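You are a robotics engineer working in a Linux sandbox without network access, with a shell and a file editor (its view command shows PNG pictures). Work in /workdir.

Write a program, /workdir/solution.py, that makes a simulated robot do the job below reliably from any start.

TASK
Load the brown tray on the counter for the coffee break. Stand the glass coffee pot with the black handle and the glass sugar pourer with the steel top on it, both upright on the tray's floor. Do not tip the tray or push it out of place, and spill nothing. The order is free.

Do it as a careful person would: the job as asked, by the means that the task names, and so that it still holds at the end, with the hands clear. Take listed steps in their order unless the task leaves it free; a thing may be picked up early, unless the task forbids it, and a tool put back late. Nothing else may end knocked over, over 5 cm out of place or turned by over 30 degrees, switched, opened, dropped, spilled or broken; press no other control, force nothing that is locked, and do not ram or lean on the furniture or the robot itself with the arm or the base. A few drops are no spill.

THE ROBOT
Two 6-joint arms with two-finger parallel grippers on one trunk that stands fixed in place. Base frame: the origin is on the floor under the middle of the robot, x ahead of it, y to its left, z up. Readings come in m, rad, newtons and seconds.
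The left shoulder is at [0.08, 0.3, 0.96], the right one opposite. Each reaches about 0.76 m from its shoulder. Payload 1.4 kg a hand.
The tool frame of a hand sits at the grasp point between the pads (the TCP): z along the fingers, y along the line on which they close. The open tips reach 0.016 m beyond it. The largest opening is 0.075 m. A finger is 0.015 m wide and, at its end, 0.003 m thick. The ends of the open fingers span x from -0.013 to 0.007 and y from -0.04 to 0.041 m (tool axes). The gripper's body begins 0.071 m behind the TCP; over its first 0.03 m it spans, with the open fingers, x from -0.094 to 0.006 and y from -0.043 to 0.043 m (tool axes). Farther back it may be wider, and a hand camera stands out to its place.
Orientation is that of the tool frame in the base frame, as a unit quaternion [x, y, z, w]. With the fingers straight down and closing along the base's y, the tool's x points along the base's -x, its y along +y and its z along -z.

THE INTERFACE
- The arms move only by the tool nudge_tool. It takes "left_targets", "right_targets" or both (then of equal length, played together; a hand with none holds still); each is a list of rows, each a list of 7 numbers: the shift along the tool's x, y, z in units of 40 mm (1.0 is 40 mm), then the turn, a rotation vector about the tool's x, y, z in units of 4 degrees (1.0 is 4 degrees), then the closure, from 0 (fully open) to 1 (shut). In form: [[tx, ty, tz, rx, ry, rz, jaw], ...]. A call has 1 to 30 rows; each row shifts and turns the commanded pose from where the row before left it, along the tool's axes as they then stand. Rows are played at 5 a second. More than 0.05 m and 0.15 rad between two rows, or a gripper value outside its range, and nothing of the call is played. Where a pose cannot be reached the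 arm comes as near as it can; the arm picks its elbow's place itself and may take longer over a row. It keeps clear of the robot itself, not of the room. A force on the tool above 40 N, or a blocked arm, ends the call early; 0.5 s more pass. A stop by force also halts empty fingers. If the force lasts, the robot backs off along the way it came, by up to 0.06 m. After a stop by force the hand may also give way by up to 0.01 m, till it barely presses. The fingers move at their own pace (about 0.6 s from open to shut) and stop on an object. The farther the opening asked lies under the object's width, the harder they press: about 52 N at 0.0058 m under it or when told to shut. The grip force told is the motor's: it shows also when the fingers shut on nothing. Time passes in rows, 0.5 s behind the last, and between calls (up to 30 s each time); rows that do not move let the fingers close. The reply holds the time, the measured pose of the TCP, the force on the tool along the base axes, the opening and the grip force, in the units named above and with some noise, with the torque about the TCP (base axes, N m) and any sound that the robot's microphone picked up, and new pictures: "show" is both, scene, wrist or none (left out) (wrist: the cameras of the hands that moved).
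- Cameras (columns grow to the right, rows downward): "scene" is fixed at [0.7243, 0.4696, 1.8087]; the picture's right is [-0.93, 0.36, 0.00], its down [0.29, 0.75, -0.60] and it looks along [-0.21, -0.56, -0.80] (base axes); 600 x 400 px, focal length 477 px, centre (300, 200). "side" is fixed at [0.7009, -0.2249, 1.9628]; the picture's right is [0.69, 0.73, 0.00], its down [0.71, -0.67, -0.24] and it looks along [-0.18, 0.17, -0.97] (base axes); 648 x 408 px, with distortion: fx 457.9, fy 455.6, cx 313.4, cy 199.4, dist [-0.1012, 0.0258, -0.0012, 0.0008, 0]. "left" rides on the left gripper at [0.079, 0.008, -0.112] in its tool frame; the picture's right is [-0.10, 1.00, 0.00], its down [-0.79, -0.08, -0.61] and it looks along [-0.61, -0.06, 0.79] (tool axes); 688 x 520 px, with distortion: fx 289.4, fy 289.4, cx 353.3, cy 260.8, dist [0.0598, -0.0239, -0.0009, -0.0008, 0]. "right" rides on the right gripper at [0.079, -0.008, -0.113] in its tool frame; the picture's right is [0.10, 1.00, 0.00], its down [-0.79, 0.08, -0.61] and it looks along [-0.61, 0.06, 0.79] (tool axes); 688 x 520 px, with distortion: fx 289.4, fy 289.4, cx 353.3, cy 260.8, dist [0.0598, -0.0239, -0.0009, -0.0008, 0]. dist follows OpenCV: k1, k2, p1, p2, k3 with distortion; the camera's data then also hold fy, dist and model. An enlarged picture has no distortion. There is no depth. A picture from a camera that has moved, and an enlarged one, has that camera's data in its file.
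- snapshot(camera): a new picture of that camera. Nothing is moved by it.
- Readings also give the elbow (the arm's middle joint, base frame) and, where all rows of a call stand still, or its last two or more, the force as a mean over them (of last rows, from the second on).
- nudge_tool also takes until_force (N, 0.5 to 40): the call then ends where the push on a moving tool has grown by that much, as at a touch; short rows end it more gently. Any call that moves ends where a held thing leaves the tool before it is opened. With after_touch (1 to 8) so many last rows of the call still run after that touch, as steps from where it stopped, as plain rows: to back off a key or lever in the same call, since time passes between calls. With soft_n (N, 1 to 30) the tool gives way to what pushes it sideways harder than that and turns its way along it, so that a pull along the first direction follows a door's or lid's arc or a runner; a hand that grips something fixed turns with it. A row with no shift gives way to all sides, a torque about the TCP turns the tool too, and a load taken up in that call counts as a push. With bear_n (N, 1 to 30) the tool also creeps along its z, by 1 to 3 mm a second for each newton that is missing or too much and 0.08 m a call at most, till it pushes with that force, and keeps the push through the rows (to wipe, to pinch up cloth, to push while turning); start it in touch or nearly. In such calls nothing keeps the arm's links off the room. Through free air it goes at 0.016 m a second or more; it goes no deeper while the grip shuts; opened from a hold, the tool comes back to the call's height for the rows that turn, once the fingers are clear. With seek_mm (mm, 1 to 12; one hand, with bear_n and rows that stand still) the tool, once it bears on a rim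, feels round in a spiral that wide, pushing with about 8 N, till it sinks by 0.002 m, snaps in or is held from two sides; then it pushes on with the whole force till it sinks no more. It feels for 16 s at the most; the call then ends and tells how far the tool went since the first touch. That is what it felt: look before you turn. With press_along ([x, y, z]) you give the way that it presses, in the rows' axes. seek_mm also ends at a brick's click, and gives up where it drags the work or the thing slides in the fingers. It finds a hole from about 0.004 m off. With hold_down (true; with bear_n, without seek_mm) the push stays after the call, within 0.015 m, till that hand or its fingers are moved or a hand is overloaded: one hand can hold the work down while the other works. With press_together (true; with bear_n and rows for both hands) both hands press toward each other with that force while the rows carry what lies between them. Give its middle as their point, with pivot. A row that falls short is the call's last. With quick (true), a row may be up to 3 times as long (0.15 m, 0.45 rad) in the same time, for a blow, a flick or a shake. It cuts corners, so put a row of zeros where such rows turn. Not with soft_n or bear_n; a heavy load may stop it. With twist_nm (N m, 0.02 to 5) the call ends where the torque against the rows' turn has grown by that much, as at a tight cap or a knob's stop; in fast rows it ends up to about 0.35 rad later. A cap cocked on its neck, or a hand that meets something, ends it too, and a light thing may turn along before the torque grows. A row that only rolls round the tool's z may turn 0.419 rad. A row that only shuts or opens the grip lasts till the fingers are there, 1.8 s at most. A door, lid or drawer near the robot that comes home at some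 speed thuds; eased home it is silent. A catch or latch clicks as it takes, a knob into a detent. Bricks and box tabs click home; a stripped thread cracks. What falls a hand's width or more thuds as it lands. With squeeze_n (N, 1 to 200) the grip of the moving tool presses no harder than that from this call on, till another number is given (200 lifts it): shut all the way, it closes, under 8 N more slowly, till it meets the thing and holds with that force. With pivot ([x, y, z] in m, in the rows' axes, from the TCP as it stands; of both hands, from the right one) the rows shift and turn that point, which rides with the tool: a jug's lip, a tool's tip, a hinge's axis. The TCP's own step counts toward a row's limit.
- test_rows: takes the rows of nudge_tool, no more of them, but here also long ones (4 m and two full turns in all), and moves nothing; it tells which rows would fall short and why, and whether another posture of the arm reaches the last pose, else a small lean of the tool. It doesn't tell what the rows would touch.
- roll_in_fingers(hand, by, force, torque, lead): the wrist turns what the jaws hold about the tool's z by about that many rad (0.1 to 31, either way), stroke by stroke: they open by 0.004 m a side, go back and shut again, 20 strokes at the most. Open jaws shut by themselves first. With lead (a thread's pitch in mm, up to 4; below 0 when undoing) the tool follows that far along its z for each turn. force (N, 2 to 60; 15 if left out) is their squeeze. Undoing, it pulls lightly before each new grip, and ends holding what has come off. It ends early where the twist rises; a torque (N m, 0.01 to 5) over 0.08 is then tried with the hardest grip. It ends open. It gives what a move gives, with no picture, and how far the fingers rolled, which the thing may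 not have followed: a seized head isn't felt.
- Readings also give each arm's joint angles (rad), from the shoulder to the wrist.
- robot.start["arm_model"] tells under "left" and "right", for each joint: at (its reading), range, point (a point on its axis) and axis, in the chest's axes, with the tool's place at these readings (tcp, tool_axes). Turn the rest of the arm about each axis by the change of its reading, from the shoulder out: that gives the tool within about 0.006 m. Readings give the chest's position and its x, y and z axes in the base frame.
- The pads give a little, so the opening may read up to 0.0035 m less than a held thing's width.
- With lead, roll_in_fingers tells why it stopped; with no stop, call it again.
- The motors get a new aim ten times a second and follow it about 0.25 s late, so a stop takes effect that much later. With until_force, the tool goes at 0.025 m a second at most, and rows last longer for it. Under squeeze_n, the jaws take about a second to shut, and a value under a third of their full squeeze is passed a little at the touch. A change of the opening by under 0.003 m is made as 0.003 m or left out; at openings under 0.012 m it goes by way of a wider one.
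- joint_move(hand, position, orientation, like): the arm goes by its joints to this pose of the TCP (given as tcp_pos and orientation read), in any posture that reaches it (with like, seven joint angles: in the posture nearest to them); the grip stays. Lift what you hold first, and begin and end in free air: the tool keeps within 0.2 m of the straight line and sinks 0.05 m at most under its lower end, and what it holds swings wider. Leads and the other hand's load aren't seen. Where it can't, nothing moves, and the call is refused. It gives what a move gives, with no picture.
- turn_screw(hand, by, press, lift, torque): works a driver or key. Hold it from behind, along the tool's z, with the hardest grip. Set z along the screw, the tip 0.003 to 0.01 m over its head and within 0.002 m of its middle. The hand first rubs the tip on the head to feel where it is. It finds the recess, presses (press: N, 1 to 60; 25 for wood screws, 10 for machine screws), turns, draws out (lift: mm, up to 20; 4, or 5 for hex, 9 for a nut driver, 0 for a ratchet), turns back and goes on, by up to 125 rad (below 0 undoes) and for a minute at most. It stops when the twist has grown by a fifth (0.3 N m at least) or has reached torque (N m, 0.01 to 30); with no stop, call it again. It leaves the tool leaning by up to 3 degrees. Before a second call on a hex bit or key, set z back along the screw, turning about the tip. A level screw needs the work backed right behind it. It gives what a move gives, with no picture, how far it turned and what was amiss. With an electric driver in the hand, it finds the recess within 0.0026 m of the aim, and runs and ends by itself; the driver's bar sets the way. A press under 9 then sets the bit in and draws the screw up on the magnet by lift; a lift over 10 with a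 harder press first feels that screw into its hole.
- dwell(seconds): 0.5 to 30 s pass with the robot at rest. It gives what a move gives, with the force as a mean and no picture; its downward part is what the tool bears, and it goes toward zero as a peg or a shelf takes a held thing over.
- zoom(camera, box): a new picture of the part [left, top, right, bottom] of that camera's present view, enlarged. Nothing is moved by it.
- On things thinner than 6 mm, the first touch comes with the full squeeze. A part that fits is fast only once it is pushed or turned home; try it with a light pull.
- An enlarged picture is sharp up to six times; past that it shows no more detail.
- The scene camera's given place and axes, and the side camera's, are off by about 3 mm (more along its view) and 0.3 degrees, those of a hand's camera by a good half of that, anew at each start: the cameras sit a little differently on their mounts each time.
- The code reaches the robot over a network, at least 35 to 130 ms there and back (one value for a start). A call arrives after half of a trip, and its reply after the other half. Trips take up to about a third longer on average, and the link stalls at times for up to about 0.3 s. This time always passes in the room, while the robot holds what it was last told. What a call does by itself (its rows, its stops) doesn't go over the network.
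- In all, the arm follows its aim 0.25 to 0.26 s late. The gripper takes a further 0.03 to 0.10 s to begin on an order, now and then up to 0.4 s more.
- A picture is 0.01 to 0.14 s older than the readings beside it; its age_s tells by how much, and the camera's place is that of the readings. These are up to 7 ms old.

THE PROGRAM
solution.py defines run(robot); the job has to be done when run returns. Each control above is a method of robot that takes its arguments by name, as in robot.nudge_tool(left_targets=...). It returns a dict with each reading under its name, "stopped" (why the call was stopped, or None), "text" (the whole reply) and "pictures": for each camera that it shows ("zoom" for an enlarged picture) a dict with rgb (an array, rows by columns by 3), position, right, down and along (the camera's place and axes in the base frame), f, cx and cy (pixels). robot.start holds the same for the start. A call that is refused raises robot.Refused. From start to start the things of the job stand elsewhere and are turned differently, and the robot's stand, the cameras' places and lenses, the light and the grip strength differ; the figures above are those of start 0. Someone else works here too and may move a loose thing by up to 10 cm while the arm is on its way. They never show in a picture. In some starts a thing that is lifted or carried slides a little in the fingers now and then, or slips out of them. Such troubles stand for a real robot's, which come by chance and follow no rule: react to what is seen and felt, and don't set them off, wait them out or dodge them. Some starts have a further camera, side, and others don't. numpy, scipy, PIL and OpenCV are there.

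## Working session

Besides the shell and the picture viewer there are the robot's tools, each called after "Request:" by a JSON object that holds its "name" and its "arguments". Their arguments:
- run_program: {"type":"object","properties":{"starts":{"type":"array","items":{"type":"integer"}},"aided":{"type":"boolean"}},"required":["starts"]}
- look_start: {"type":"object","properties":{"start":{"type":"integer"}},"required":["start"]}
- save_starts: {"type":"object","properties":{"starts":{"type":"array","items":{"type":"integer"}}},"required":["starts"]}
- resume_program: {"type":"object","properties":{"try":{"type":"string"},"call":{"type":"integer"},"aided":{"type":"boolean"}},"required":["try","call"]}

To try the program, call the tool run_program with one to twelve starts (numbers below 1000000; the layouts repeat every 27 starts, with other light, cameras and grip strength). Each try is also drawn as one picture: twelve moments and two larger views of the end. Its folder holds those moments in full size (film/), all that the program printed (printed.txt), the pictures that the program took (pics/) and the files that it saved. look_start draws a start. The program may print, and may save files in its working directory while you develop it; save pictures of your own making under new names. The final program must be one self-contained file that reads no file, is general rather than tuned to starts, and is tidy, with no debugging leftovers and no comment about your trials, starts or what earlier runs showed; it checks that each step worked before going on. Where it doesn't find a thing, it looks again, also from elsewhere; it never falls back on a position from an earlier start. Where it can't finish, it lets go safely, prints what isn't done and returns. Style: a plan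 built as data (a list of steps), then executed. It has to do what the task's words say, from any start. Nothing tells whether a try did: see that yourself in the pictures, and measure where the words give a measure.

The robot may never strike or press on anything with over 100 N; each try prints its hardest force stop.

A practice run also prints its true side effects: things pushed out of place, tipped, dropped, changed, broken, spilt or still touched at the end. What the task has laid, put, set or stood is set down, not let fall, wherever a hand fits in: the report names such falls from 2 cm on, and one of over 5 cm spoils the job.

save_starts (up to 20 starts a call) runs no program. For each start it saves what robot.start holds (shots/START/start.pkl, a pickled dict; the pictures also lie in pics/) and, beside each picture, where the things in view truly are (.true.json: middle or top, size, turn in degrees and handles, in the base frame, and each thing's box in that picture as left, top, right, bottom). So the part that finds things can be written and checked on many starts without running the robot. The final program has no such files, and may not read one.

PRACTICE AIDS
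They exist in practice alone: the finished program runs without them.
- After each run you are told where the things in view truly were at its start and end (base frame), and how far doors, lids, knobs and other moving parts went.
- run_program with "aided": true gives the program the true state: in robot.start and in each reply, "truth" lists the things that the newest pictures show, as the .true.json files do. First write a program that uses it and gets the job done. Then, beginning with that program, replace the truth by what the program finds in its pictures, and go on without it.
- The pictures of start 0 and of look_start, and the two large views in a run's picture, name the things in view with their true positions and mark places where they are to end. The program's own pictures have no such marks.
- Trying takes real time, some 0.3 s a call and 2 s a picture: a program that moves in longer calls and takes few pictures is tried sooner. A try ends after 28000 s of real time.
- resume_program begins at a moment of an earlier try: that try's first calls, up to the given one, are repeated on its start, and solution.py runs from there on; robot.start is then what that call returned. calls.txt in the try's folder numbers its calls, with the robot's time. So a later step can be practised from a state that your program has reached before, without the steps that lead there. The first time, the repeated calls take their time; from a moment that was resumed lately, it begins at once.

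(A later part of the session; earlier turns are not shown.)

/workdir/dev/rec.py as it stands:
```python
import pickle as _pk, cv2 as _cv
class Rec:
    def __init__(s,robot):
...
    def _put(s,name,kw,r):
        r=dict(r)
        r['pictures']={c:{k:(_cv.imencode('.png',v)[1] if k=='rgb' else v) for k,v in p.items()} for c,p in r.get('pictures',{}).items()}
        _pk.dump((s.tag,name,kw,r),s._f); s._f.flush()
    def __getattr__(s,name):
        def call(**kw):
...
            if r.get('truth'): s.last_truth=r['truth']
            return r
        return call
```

View /workdir/view/plan.png

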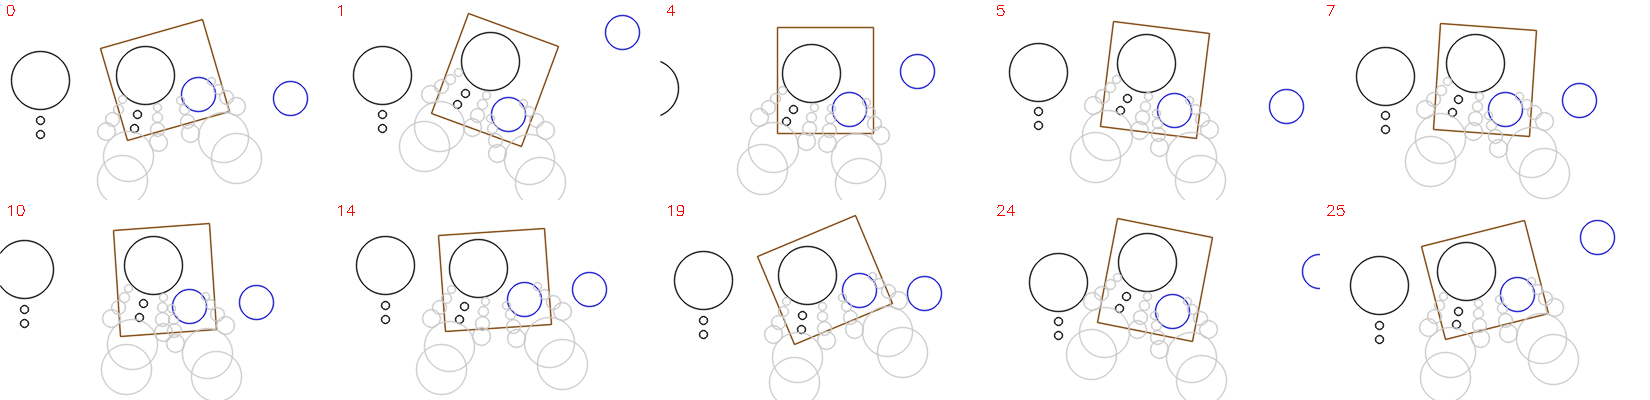

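```bash
cd /workdir/dev && cat build.sh && cat vision.py
```

```text
#!/bin/bash
cd /workdir/dev
if [ "$1" = final ]; then cat vision.py arm.py job.py > ../solution.py; else cat vision.py arm.py job.py rec.py trailer.py $2 > ../solution.py; fi
python3 -m py_compile ../solution.py && rm -rf ../__pycache__
import itertools
from collections import namedtuple
from dataclasses import dataclass

import cv2
import numpy as np
from scipy.spatial.distance import cdist
from scipy.spatial.transform import Rotation

# ---------------------------------------------------------------- geometry

UP = np.array([0.0, 0.0, 1.0])


def turn(vector):
    return Rotation.from_rotvec(vector).as_matrix()


def turn_of(matrix):
    return Rotation.from_matrix(matrix).as_rotvec()


def unit(v):
    return v / (np.linalg.norm(v, axis=-1, keepdims=True) + 1e-12)


def radial(angle):
    return np.stack([np.cos(angle), np.sin(angle), np.zeros_like(angle)], -1)


class Pose:
    """A rigid frame: its origin and its axes (as columns)."""

    def __init__(self, at, axes):
        self.at, self.axes = np.array(at, float), np.array(axes, float)

    def __matmul__(self, other):
        return Pose(self.place(other.at), self.axes @ other.axes)

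    def inverse(self):
        return Pose(-self.at @ self.axes, self.axes.T)

    def place(self, points):
        return np.asarray(points) @ self.axes.T + self.at

    def moved(self, shift, twist=(0, 0, 0)):
        return Pose(self.at + shift, turn(twist) @ self.axes)

    def swung(self, twist, pivot):
        return Pose(pivot + turn(twist) @ (self.at - pivot), turn(twist) @ self.axes)

    def offset(self, other):
        """The shift and twist that lead from `other` to this frame."""
        return np.r_[self.at - other.at, turn_of(self.axes @ other.axes.T)]

    @property
    def yaw(self):
        return np.arctan2(self.axes[1, 0], self.axes[0, 0])

    @property
    def lean(self):
        return np.arccos(np.clip(self.axes[2, 2], -1, 1))


def standing(x, y, z, yaw=0.0):
    return Pose([x, y, z], turn(UP * yaw))


# ---------------------------------------------------------------- shapes
# A shape has its origin in the middle of its foot. Its outline, as seen from `eye`, is an array
# of edge samples: point, tangent, way into the thing, and the change of colour along that way.

ANY = np.zeros(3)
DARK = -np.ones(3) / 3
PALE = np.ones(3) / 3
BROWN = np.array([1.2, -1.0, -0.6])


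def edges(points, tangents, inward, contrast):
    return np.stack(np.broadcast_arrays(points, tangents, inward, contrast), 1)


def ring(radius, height, count, eye, contrast=ANY, inward=None):
    """Samples of a level circle, and which of them face the eye."""
    out = radial((np.arange(count) + 0.5) * 2 * np.pi / count)
    points = out * radius + UP * height
    facing = ((eye - points) * out).sum(1) > 0
    return edges(points, np.cross(UP, out), -out if inward is None else inward, contrast), facing


def flanks(low, high, count, eye, contrast=ANY):
    """The two silhouette lines of a cone between two (radius, height) pairs."""
    slope = (high[0] - low[0]) / (high[1] - low[1])
    cosine = (low[0] + slope * (eye[2] - low[1])) / max(np.hypot(*eye[:2]), 1e-6)
    if abs(cosine) > 0.95:
        return np.zeros((0, 4, 3))
    out = radial(np.arctan2(eye[1], eye[0]) + np.repeat([1, -1], count) * np.arccos(cosine))
    share = np.tile((np.arange(count) + 0.5) / count, 2)[:, None]
    profile = np.array(low) + share * np.subtract(high, low)
    return edges(out * profile[:, :1] + UP * profile[:, 1:], out * slope + UP, -out, contrast)


COLLAR_LOW, COLLAR_WAIST, COLLAR_TOP, COLLAR_WALL = (0.0507, 0.1148), (0.0478, 0.126), (0.0511, 0.143), 0.0027
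TUBE = 0.0084
HANDLE = np.array([[0.052, 0, 0.1338], [0.080, 0, 0.1338], [0.088, 0, 0.1314], [0.095, 0, 0.1268],
                   [0.100, 0, 0.119], [0.1018, 0, 0.110], [0.1078, 0, 0.0315]])


def spine(line, count):
    run = np.r_[0, np.cumsum(np.linalg.norm(np.diff(line, axis=0), axis=1))]
    at = np.linspace(0, run[-1], count + 1)
    knots = np.stack([np.interp(at, run, column) for column in line.T], 1)
    return (knots[1:] + knots[:-1]) / 2, unit(np.diff(knots, axis=0))


def collar_outline(eye):
    parts = [flanks(COLLAR_LOW, COLLAR_WAIST, 3, eye, DARK), flanks(COLLAR_WAIST, COLLAR_TOP, 3, eye, DARK)]
    for (radius, height), way in ((COLLAR_TOP, -1), (COLLAR_LOW, 1)):
        samples, facing = ring(radius, height, 48, eye, DARK)
        inner = facing == ((eye[2] - height) * way < 0)
        samples[inner, 0] += COLLAR_WALL * samples[inner, 2]
        samples[inner, 2] *= -1
        samples[:, 2] = 0.1 * samples[:, 2] + way * UP
        parts.append(samples[~behind_collar(samples[:, 0], eye, 0.01)])
    return np.concatenate(parts)


def behind_collar(points, eye, beyond):
    """Whether the sight line through each point meets the collar farther than `beyond` from it."""
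    ray = unit(eye - points)
    a, b = (ray[:, :2] ** 2).sum(1) + 1e-9, (points[:, :2] * ray[:, :2]).sum(1)
    root = b * b - a * ((points[:, :2] ** 2).sum(1) - COLLAR_WAIST[0] ** 2)
    run = (-b[:, None] + np.sqrt(np.abs(root))[:, None] * [-1, 1]) / a[:, None]
    height = points[:, 2:] + run * ray[:, 2:]
    inside = (height > COLLAR_LOW[1] - 0.001) & (height < COLLAR_TOP[1] + 0.001) & (np.abs(run) > beyond)
    return (root > 0) & inside.any(1)


def pot_outline(eye):
    middle, along = spine(HANDLE, 28)
    ray = unit(eye - middle)
    side = unit(np.cross(along, ray))
    parts = []
    for step in range(8):
        out = side * np.cos(step * np.pi / 4) + np.cross(ray, side) * np.sin(step * np.pi / 4)
        parts.append(edges(middle + TUBE * out, np.cross(ray, out), -out, DARK)[:None if step % 4 == 0 else 16])
    tip, facing = ring(TUBE, 0.0, 12, eye - HANDLE[-1], DARK, UP)
    tip[:, 0] += HANDLE[-1]
    handle = np.concatenate(parts + [tip[facing == (eye[2] > HANDLE[-1, 2])]])
    samples = np.concatenate([collar_outline(eye), handle[~behind_collar(handle[:, 0], eye, 0.0)]])
    gaps = np.linalg.norm(np.cross(middle[:-2] - samples[:, :1], unit(eye - samples[:, :1])), axis=2)
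    return samples[gaps.min(1) > 0.96 * TUBE]


GLASS_FOOT, GLASS_LOW, GLASS_HIGH = (0.032, 0.0), (0.0341, 0.004), (0.0295, 0.09)
SUGAR_LOW, SUGAR_SEAM, SUGAR_TOP = (0.0299, 0.0044), (0.028, 0.073), (0.0277, 0.0857)
CAP_LOW, CAP_HIGH, CAP_TOP, CAP_HOLE = (0.0268, 0.1148), (0.0271, 0.125), (0.0132, 0.135), (0.0029, 0.135)


def near_half(circle, count, eye, contrast=ANY, inward=None):
    samples, facing = ring(*circle, count, eye, contrast, inward)
    return samples[facing]


def pourer_outline(eye):
    parts = [flanks(SUGAR_LOW, SUGAR_TOP, 14, eye), flanks(CAP_LOW, CAP_HIGH, 3, eye),
             near_half(SUGAR_LOW, 44, eye, PALE, UP), near_half(SUGAR_TOP, 36, eye), near_half(CAP_LOW, 32, eye)]
    if eye[2] > 0.3:
        parts += [flanks(GLASS_LOW, GLASS_HIGH, 8, eye), ring(*CAP_HIGH, 36, eye)[0],
                  ring(*CAP_TOP, 16, eye)[0], ring(*CAP_HOLE, 8, eye, DARK)[0]]
    else:
        parts += [near_half(CAP_HIGH, 32, eye), near_half(GLASS_FOOT, 28, eye, DARK, UP)]
        parts += [near_half((SUGAR_SEAM[0], SUGAR_SEAM[1] - 0.0007 * way), 24, eye, DARK, way * UP) for way in (1, -1)]
    return np.concatenate(parts)


TRAY_HALF, TRAY_HEIGHT, TRAY_WALL, TRAY_FLOOR = np.array([0.11, 0.10]), 0.03, 0.004, 0.004


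def tray_outline(eye):
    parts = []
    for index, out in enumerate(radial(np.arange(4) * np.pi / 2)):
        along = np.cross(UP, out)
        half, length = TRAY_HALF[index % 2], TRAY_HALF[1 - index % 2] - 0.012
        line = out * half + np.linspace(-length, length, 22)[:, None] * along
        if eye @ out > half:
            parts.append(edges(line, along, UP - out, BROWN))
        else:
            parts.append(edges(line + UP * TRAY_HEIGHT, along, -UP - out, BROWN))
    return np.concatenate(parts)


# ---------------------------------------------------------------- pictures

class View:
    """A picture with its camera, ready for matching edges."""

    def __init__(self, picture, blur=1.0):
        self.camera = Pose(picture["position"], np.array([picture[k] for k in ("right", "down", "along")]).T)
        self.focal = np.array([picture["f"], picture.get("fy", picture["f"])])
        self.centre = np.array([picture["cx"], picture["cy"]]) - 0.5
        self.dist = np.array(picture.get("dist", np.zeros(5)))
        self.rgb = np.asarray(picture["rgb"])
        self.size = np.array(self.rgb.shape[1::-1])
        self.hidden = np.zeros(self.rgb.shape[:2], np.uint8)
        shade = cv2.GaussianBlur(np.log(self.rgb.astype(np.float32) + 20), (0, 0), blur)
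        self.slopes = [cv2.Sobel(shade, cv2.CV_32F, *order) * blur / 8 for order in ((1, 0), (0, 1))]
        self.maps = {}

    def project(self, points):
        local = (points - self.camera.at) @ self.camera.axes
        x, y = np.moveaxis(local[..., :2] / np.maximum(local[..., 2:], 0.01), -1, 0)
        k1, k2, p1, p2, k3 = self.dist
        r = np.minimum(x * x + y * y, 2.5)
        scale = 1 + r * (k1 + r * (k2 + r * k3))
        bent = [x * scale + 2 * p1 * x * y + p2 * (r + 2 * x * x), y * scale + p1 * (r + 2 * y * y) + 2 * p2 * x * y]
        return np.stack(bent, -1) * self.focal + self.centre

    def ray(self, pixel):
        matrix = np.array([[self.focal[0], 0, self.centre[0]], [0, self.focal[1], self.centre[1]], [0, 0, 1]])
        flat = cv2.undistortPoints(np.reshape(pixel, (1, 1, 2)).astype(float), matrix, self.dist).ravel()
        return unit(self.camera.axes @ np.r_[flat, 1])

    def hide(self, points):
        hull = cv2.convexHull(np.clip(self.project(points), -5000, 5000).astype(np.int32))
        cv2.fillConvexPoly(self.hidden, hull, 1)

    def shows(self, pixels):
        inside = ((pixels > 2) & (pixels < self.size - 3)).all(-1)
        column, row = np.moveaxis(np.clip(pixels, 0, self.size - 1).astype(int), -1, 0)
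        return inside & (self.hidden[row, column] == 0)

    def trace(self, outline, pose):
        """The outline's samples, their pixels and their inward normals in the picture."""
        samples = outline(pose.inverse().place(self.camera.at))
        pixels = self.project(pose.place(samples[:, 0]))
        along, inward = (self.project(pose.place(samples[:, 0] + 1e-4 * samples[:, k])) - pixels for k in (1, 2))
        normals = unit(along[:, ::-1] * [1, -1])
        return samples, pixels, normals * np.where((normals * inward).sum(1) < 0, -1, 1)[:, None]


def edge_strength(slopes, normals, contrast):
    """How steeply the colour changes along the normals as it should, and how much that is like an edge."""
    across = slopes[0] * normals[..., :1] + slopes[1] * normals[..., 1:]
    along = slopes[1] * normals[..., :1] - slopes[0] * normals[..., 1:]
    known = np.abs(contrast).sum(-1) > 0
    wanted = np.where(known, np.maximum((across * contrast).sum(-1), 0), np.sqrt((across ** 2).mean(-1)))
    stray = np.where(known, (along * contrast).sum(-1) ** 2, (along ** 2).mean(-1))
    return wanted, wanted ** 2 / (wanted ** 2 + 6 * stray + 0.02 ** 2)


WAYS = 24


def likeness_maps(view, contrast):
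    """For each direction of the normal, how much each pixel is like such an edge, above its surroundings."""
    key = tuple(contrast)
    if key not in view.maps:
        maps = []
        for normal in radial(np.arange(WAYS) * 2 * np.pi / WAYS)[:, :2].astype(np.float32):
            like = edge_strength(view.slopes, normal, contrast.astype(np.float32))[1]
            maps.append((like - 0.7 * cv2.blur(like, (15, 15))) * (view.hidden == 0))
        view.maps[key] = np.pad(np.array(maps, np.float32), ((0, 0), (1, 1), (1, 1)))
    return view.maps[key]


def slide(view, contrasts, pixels, normals, reach, stride):
    """Slides edge samples over the picture; gives the best score and the shift in pixels."""
    ways = np.round(np.arctan2(normals[:, 1], normals[:, 0]) * WAYS / (2 * np.pi)).astype(int) % WAYS
    shifts = np.arange(-reach, reach + 1, stride)
    columns, rows = (np.clip(np.round(pixels[:, k, None]).astype(int) + shifts + 1, 0, view.size[k] + 1) for k in (0, 1))
    score = np.zeros((len(shifts), len(shifts)))
    for contrast in np.unique(contrasts, axis=0):
        pick = (contrasts == contrast).all(1)
        score += likeness_maps(view, contrast)[ways[pick, None, None], rows[pick, :, None], columns[pick, None, :]].sum(0)
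    row, column = np.unravel_index(score.argmax(), score.shape)
    return score[row, column] / len(pixels), np.array([shifts[column], shifts[row]])


def middle_of(view, outline, pose):
    return pose.place(outline(pose.inverse().place(view.camera.at))[:, 0].mean(0))


def slid(view, outline, pose, reach, level, stride=2):
    """The best score and pose near `pose`: at the same height if `level`, else at the same distance."""
    samples, pixels, normals = view.trace(outline, pose)
    middle = pose.place(samples[:, 0].mean(0))
    distance = np.linalg.norm(middle - view.camera.at)
    score, shift = slide(view, samples[:, 3], pixels, normals, int(reach * view.focal[0] / distance) + 1, stride)
    ray = view.ray(view.project(middle) + shift)
    if level:
        return score, pose.moved(view.camera.at - middle + ray * (middle[2] - view.camera.at[2]) / min(ray[2], -0.05))
    return score, pose.swung(np.cross(unit(middle - view.camera.at), ray), view.camera.at)


def nearest_edges(view, outline, pose, reach):
    """For each visible sample: its point, normal, the pixel of the best edge near it and how good that is."""
    samples, pixels, normals = view.trace(outline, pose)
    seen = view.shows(pixels) & view.shows(pixels - 3 * normals)
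    samples, pixels, normals = samples[seen], pixels[seen], normals[seen]
    if not seen.any():
        return samples[:, 0], normals, pixels, np.zeros(0)
    steps = np.arange(-reach - 0.5, reach + 0.75, 0.5)
    grid = (pixels[:, None] + steps[:, None] * normals[:, None]).astype(np.float32)
    slopes = [cv2.remap(slope, grid[..., 0], grid[..., 1], cv2.INTER_CUBIC) for slope in view.slopes]
    steep, like = edge_strength(slopes, normals[:, None], samples[:, None, 3])
    peaks = (steep[:, 1:-1] >= steep[:, :-2]) & (steep[:, 1:-1] > steep[:, 2:])
    merit = peaks * like[:, 1:-1] * steep[:, 1:-1] ** 0.25 * np.exp(-(steps[1:-1] / reach) ** 2)
    index, best = np.arange(len(pixels)), merit.argmax(1) + 1
    before, peak, after = (steep[index, best + k] for k in (-1, 0, 1))
    fine = np.clip(0.25 * (after - before) / np.maximum(2 * peak - before - after, 1e-9), -0.25, 0.25)
    found = pixels + (steps[best] + fine)[:, None] * normals
    return samples[:, 0], normals, found, like[index, best] * (merit.max(1) > 0)


Fit = namedtuple("Fit", "pose quality")


def refine(view, outline, pose, prior, leeway, reaches=(5, 4, 3, 2, 2)):
    """Fits the pose to the edges. `leeway` is how far each shift and twist may stray from `prior`."""
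    leeway = np.asarray(leeway, float)
    for reach in reaches:
        points, normals, found, like = nearest_edges(view, outline, pose, reach)
        if len(points) < 12:
            return Fit(pose, 0.0)

        def misses(step):
            return ((view.project(pose.moved(step[:3], step[3:]).place(points)) - found) * normals).sum(1)

        for _ in range(3):
            miss = misses(np.zeros(6))
            slope = np.stack([(misses(step) - miss) / 1e-5 for step in 1e-5 * np.eye(6)], 1)
            weight = like / (1 + (miss / (0.35 * reach)) ** 2) ** 2 / 2.0
            stiffness = slope.T @ (weight[:, None] * slope) + np.diag(leeway ** -2.0)
            step = -np.linalg.solve(stiffness, slope.T @ (weight * miss) + pose.offset(prior) / leeway ** 2)
            pose = pose.moved(step[:3], step[3:])
    return Fit(pose, (like * np.exp(-(miss / 1.5) ** 2)).mean())


def hide_gripper(view, tool, opening):
    for side in (1, -1):
        tip = [[x, side * (opening / 2 + y), 0.018] for x in (-0.015, 0.002) for y in (-0.002, 0.005)]
        root = [[x, side * (opening / 2 + y), -0.062] for x in (-0.09, 0.008) for y in (-0.003, 0.033)]
        view.hide(tool.place(tip + root))
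    view.hide(tool.place([[x, y, z] for x in (-0.09, 0.008) for y in (-0.07, 0.07) for z in (-0.06, -0.1)]))


def hide_walls(view, tray, behind):
    """Hides those of the tray's walls that stand between the camera and the point `behind`."""
    corners = np.array([[1, 1], [1, -1], [-1, -1], [-1, 1]]) * TRAY_HALF
    ends = tray.inverse().place([view.camera.at, behind])[:, :2]
    for first, second in zip(corners, np.roll(corners, 1, axis=0)):
        out = (first + second) / 2
        if np.prod(ends @ out - out @ out) < 0:
            wall = tray.place([[*xy, z] for xy in np.linspace(first, second, 12) for z in (0, TRAY_HEIGHT + 0.004)])
            ahead = unit(wall - view.camera.at) @ view.camera.axes[:, 2] > 0.5
            if ahead.any():
                view.hide(wall[ahead])


def match_close(view, outline, guess, spans, reach):
    """Fits a thing in a hand camera's picture. `spans`: the rolls, pitches, yaws and ranges to start from."""
    middle = guess.place(UP * 0.07)
    ahead = unit(middle - view.camera.at)
    across = unit(np.cross(UP, ahead))
    starts = [slid(view, outline, guess.swung(np.radians(roll * ahead + pitch * across + yaw * UP), middle)
                   .moved(ahead * farther), reach, False)
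              for roll, pitch, yaw, farther in itertools.product(*spans)]
    starts.sort(key=lambda start: -start[0])
    leeway = [0.03, 0.03, 0.03, 0.08, 0.08, 0.1]
    fits = [refine(view, outline, pose, guess, leeway, (6, 5, 4, 3, 2, 2)) for _, pose in starts[:6]]
    return max(fits, key=lambda fit: fit.quality)


def match_standing(view, outline, guess, turns, reach):
    """Fits an upright thing, as high as `guess`, in a picture taken from afar."""
    starts = [slid(view, outline, guess.moved(0, UP * yaw), reach, True) for yaw in turns]
    starts.sort(key=lambda start: -start[0])
    leeway = [0.02, 0.02, 0.02, 0.02, 0.02, 0.1]
    pose, quality = max((refine(view, outline, pose, pose, leeway) for _, pose in starts[:3]), key=lambda fit: fit.quality)
    ray = middle_of(view, outline, pose) - view.camera.at
    return Fit(pose.moved(ray * (guess.at[2] - pose.at[2]) / ray[2]), quality)


COUNTER = 0.91
WORK_AREA = ((0.53, 0.83), (-0.55, 0.45))


def sweep(view, outline, turns, tile):
    """The likeliest places of a thing on the counter, best first."""
    grid = (np.arange(low + tile / 2, high + tile / 2, tile) for low, high in WORK_AREA)
    found = [slid(view, outline, standing(x, y, COUNTER, yaw), 0.7 * tile, True, 1)
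             for x, y, yaw in itertools.product(*grid, turns)]
    places = []
    for _, pose in sorted(found, key=lambda item: -item[0]):
        if all(np.linalg.norm(pose.at - other.at) > 0.03 for other in places):
            places.append(pose)
    return places
```

```bash
cd /workdir/dev && cat arm.py && cat trailer.py rec.py
```

```text
# ---------------------------------------------------------------- arms

STIFFNESS = np.array([80.0, 80.0, 80.0, 20.0, 20.0, 20.0])
FRICTION = np.radians([0.2, 0.4, 0.45, 0.38, 0.24, 0.22])


class Setback(Exception):
    """A step did not turn out as planned."""


def tool_axes(heading, tilt):
    """Fingers pointing along `heading`, raised by `tilt` degrees from straight down, closing level."""
    return turn(np.multiply.outer(heading, UP)) @ turn([0, -np.radians(tilt), 0]) @ np.diag([-1.0, 1.0, -1.0])


class Arm:
    """One arm. `read` is what its motors tell, `skew` leads from there to where the tool truly is."""

    def __init__(self, robot, side):
        self.robot, self.side = robot, side
        model = robot.start["arm_model"][side]
        chest = Pose(robot.start["chest position"], np.transpose(robot.start["chest axes"]))
        self.used = np.linalg.norm(model["axis"], axis=1) > 0.5
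        self.rest, self.limits, points, axes = (np.array(model[k])[self.used] for k in ("at", "range", "point", "axis"))
        self.points, self.joint_axes = chest.place(points), unit(axes @ chest.axes.T)
        self.rest_tool = chest @ Pose(model["tcp"], np.transpose(model["tool_axes"]))
        self.skew, self.jaw = standing(0, 0, 0), 0.0
        self.weight, self.centre, self.bias = 0.0, np.zeros(3), np.zeros(6)
        self.take(robot.start)
        self.aim = self.read

    def take(self, reply):
        value = {key[len(self.side) + 1:]: item for key, item in reply.items() if key.startswith(self.side + "_")}
        self.read = Pose(value["tcp_pos"], Rotation.from_quat(value["orientation"]).as_matrix())
        self.angles = self.solve(self.read, np.array(value["joint angles"])[self.used])
        self.opening, self.stopped = value["width"], reply.get("stopped")

    @property
    def pose(self):
        return self.read @ self.skew

    def forward(self, angles):
        """The tool's pose and the Jacobian at these angles."""
        frame, places, axes = standing(0, 0, 0), [], []
        for point, axis, spin in zip(self.points, self.joint_axes, turn(self.joint_axes * (angles - self.rest)[:, None])):
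            places.append(frame.place(point))
            axes.append(frame.axes @ axis)
            frame = frame @ Pose(point - spin @ point, spin)
        tool = frame @ self.rest_tool
        return tool, np.vstack([np.cross(axes, tool.at - places).T, np.transpose(axes)])

    def solve(self, goal, angles):
        """The joint angles, near `angles`, that bring the tool closest to `goal`."""
        weights = np.repeat([1.0, 0.2], 3)
        for _ in range(40):
            tool, jacobian = self.forward(angles)
            miss, jacobian = goal.offset(tool) * weights, jacobian * weights[:, None]
            if np.linalg.norm(miss) < 2e-5:
                break
            step = jacobian.T @ np.linalg.solve(jacobian @ jacobian.T + 1e-4 * np.eye(6), miss)
            angles = np.clip(angles + step * min(1, 0.4 / np.abs(step).max()), *self.limits.T)
        return angles

    def spare_reach(self, at, axes):
        """How much farther the elbow could stretch, for one or many poses of the tool."""
        base, shoulder, elbow, wrist, swivel, flange = self.points
        along = self.rest_tool.axes[:, 2]
        swivel = flange + along * ((swivel - flange) @ along)
        centre = at + axes @ self.rest_tool.inverse().place(swivel)
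        out = unit((centre - base) * [1, 1, 0])
        link = unit(out * (axes[..., 2] * out).sum(-1, keepdims=True) + UP * axes[..., 2])
        root = base * [1, 1, 0] + out * np.linalg.norm((shoulder - base)[:2]) + UP * shoulder
        span = np.linalg.norm(centre - link * np.linalg.norm(swivel - wrist) - root, axis=-1)
        return np.linalg.norm(elbow - shoulder) + np.linalg.norm(wrist - elbow) - span

    def sag(self, angles):
        """How far each joint gives under each newton in the hand."""
        tool, jacobian = self.forward(angles)
        return jacobian.T @ np.r_[UP, np.cross(tool.axes @ self.centre, UP)] / STIFFNESS

    def angles_for(self, goal):
        return self.solve(goal @ self.skew.inverse(), self.angles)

    def aim_for(self, goal):
        """The command that brings the tool to `goal` against load and friction."""
        angles = self.angles_for(goal)
        lead = self.weight * self.sag(angles) + self.bias + FRICTION * np.tanh((angles - self.angles) / 0.003)
        return self.forward(angles + lead)[0]

    def play(self, aims, pace, rest=0):
        """Moves the command through `aims`, by at most `pace` a row, easing in and out."""
        knots = [self.aim, *aims]
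        legs = [b.offset(a) for a, b in zip(knots, knots[1:])]
        run = np.r_[0, np.cumsum([max(np.linalg.norm(leg[:3]), 0.35 * np.linalg.norm(leg[3:]), 1e-6) for leg in legs])]
        count = int(np.ceil(1.3 * run[-1] / pace))
        share = np.arange(1, count + 1) / count
        rows = []
        for at in run[-1] * (share - 0.3 * np.sin(2 * np.pi * share) / (2 * np.pi)):
            index = min(np.searchsorted(run, at), len(legs)) - 1
            step = legs[index] * (at - run[index]) / (run[index + 1] - run[index])
            aim = knots[index].moved(step[:3], step[3:])
            local = self.aim.inverse() @ aim
            rows.append([*(local.at / 0.04).tolist(), *(np.degrees(turn_of(local.axes)) / 4).tolist(), self.jaw])
            self.aim = aim
        rows += [[0.0] * 6 + [self.jaw]] * rest
        for first in range(0, len(rows), 30):
            self.take(self.robot.nudge_tool(**{self.side + "_targets": rows[first:first + 30]}))
            if self.stopped:
                self.aim = self.read
                raise Setback(self.stopped)

    def move(self, goal, pace, within=None):
        """Goes to `goal`; learns from what is left over, and takes that out till it is `within` so much."""
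        for _ in range(4 if within else 1):
            self.play([self.aim_for(goal)], pace)
            short = np.clip(self.angles_for(goal) - self.angles, -0.03, 0.03)
            if self.weight:
                sag = self.sag(self.angles)
                more = short @ sag / (sag @ sag)
                self.weight, short = max(self.weight + more, 0.1), short - more * sag
            self.bias = np.clip(self.bias + 0.7 * short, -0.012, 0.012)
            miss = goal.offset(self.pose)
            if within and max(np.linalg.norm(miss[:3]), 0.15 * np.linalg.norm(miss[3:])) < within:
                break

    def place_aim(self, goal):
        """Sets the command outright, for after a stop has left it somewhere unknown."""
        self.aim = self.aim_for(goal)
        like = np.zeros(len(self.used))
        like[self.used] = self.angles
        self.take(self.robot.joint_move(hand=self.side, position=self.aim.at.tolist(), like=like.tolist(),
                                        orientation=Rotation.from_matrix(self.aim.axes).as_quat().tolist()))

    def grip(self, jaw):
        self.jaw = jaw
        self.play([self.aim], 1.0, rest=2)

    def view(self):
        view = View(self.robot.snapshot(camera=self.side)["pictures"][self.side], 1.2)
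        hide_gripper(view, self.read, self.opening)
        view.camera = self.pose @ self.read.inverse() @ view.camera
        return view


# ======== development wrapper ========
np.set_printoptions(precision=1,suppress=True,linewidth=220)
_U=np.array([1e3,1e3,1e3,57.3,57.3,57.3])
_N={'tray':'fruit tray','coffee pot':'glass carafe','sugar pourer':'sugar pourer'}
_log=open('diag.txt','w'); _T={}
def _say(*a): print(*a,file=_log,flush=True)
def _true(job,thing):
    for o in job.robot.last_truth or []: _T[o['name']]=o
    o=_T.get(_N[thing.name])
    if not o: return None,None
    y=np.radians(o['yaw']); c=np.array(o['centre'])
    if o['name']=='glass carafe': c=c-.03*radial(np.array(y))
    return standing(c[0],c[1],c[2]-thing.height/2,y),o
def _err(job,thing,pose):
    t,o=_true(job,thing)
    if t is None or pose is None: return '' if pose is None else 'at %s yaw %.0f lean %.1f'%(pose.at*1e3,np.degrees(pose.yaw),np.degrees(pose.lean))
    return 'err %s yaw %.1f lean %.1f/%d foot %.3f'%((pose.at-t.at)*1e3,0 if thing.round else np.degrees(wrapped(2*(pose.yaw-t.yaw))/2),np.degrees(pose.lean),o['tilt'],o['foot_top_z'][0])
def _wrap(cls,name,after):
    f=getattr(cls,name)
    def g(self,*a,**k):
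        r=f(self,*a,**k); after(self,r,*a); return r
    g.__name__=name; setattr(cls,name,g)
_ms=match_standing; _q=[]
def match_standing(*a):
    r=_ms(*a); _q.append(round(float(r.quality),2)); return r
def _sight(j,r,t,*a):
    _say('   sight',t.name,_q,_err(j,t,r.pose)); _q.clear()
_wrap(Job,'sight',_sight)
_wrap(Job,'match',lambda j,r,t,g,*a:_say('   match q %.2f'%r.quality,r.pose.offset(g)*_U,'w %.4f'%t.arm.opening,_err(j,t,r.pose) if t.held else 'skew %s'%(t.arm.pose.offset(t.arm.read)*_U)))
_wrap(Arm,'move',lambda s,r,g,*a:_say('   move miss',g.offset(s.pose)*_U,'W %.1f'%s.weight,'lag',(s.aim.offset(s.read)*_U)[[2,4]],'#%d'%s.robot.n))
def _step(name):
    f=getattr(Job,name)
    def g(self,t):
        _say(name.upper(),t.name if t else '','#%d'%self.robot.n); self.robot.tag=name+' '+(t.name if t else '')
        try: r=f(self,t)
        except Setback as s:
            _say('  SETBACK',s,_err(self,t,t.pose) if t else ''); raise
        if name=='choose': _say('   grip',t.grip,'spot',t.spot.at*1e3,'%.0f'%np.degrees(t.spot.yaw))
        if name in('set_down','let_go') and t.spot: _say('   vs spot',_err(self,t,t.spot))
        return r
    g.__name__=name; setattr(Job,name,g)
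for _n in 'survey choose approach grasp lift carry line_up set_down let_go confirm put_back'.split(): _step(_n)
_run=run
def run(robot):
    _run(Rec(robot))
import pickle as _pk, cv2 as _cv
class Rec:
    def __init__(s,robot):
        s._r=robot; s.start=robot.start; s.Refused=robot.Refused; s._f=open('log.pkl','wb'); s.tag=''; s.n=0; s.last_truth=robot.start.get('truth'); s._put('start',{},robot.start)
    def _put(s,name,kw,r):
        r=dict(r)
        r['pictures']={c:{k:(_cv.imencode('.png',v)[1] if k=='rgb' else v) for k,v in p.items()} for c,p in r.get('pictures',{}).items()}
        _pk.dump((s.tag,name,kw,r),s._f); s._f.flush()
    def __getattr__(s,name):
        def call(**kw):
            r=getattr(s._r,name)(**kw); s.n+=1; s._put(name,kw,r)
            if r.get('truth'): s.last_truth=r['truth']
            return r
        return call
```

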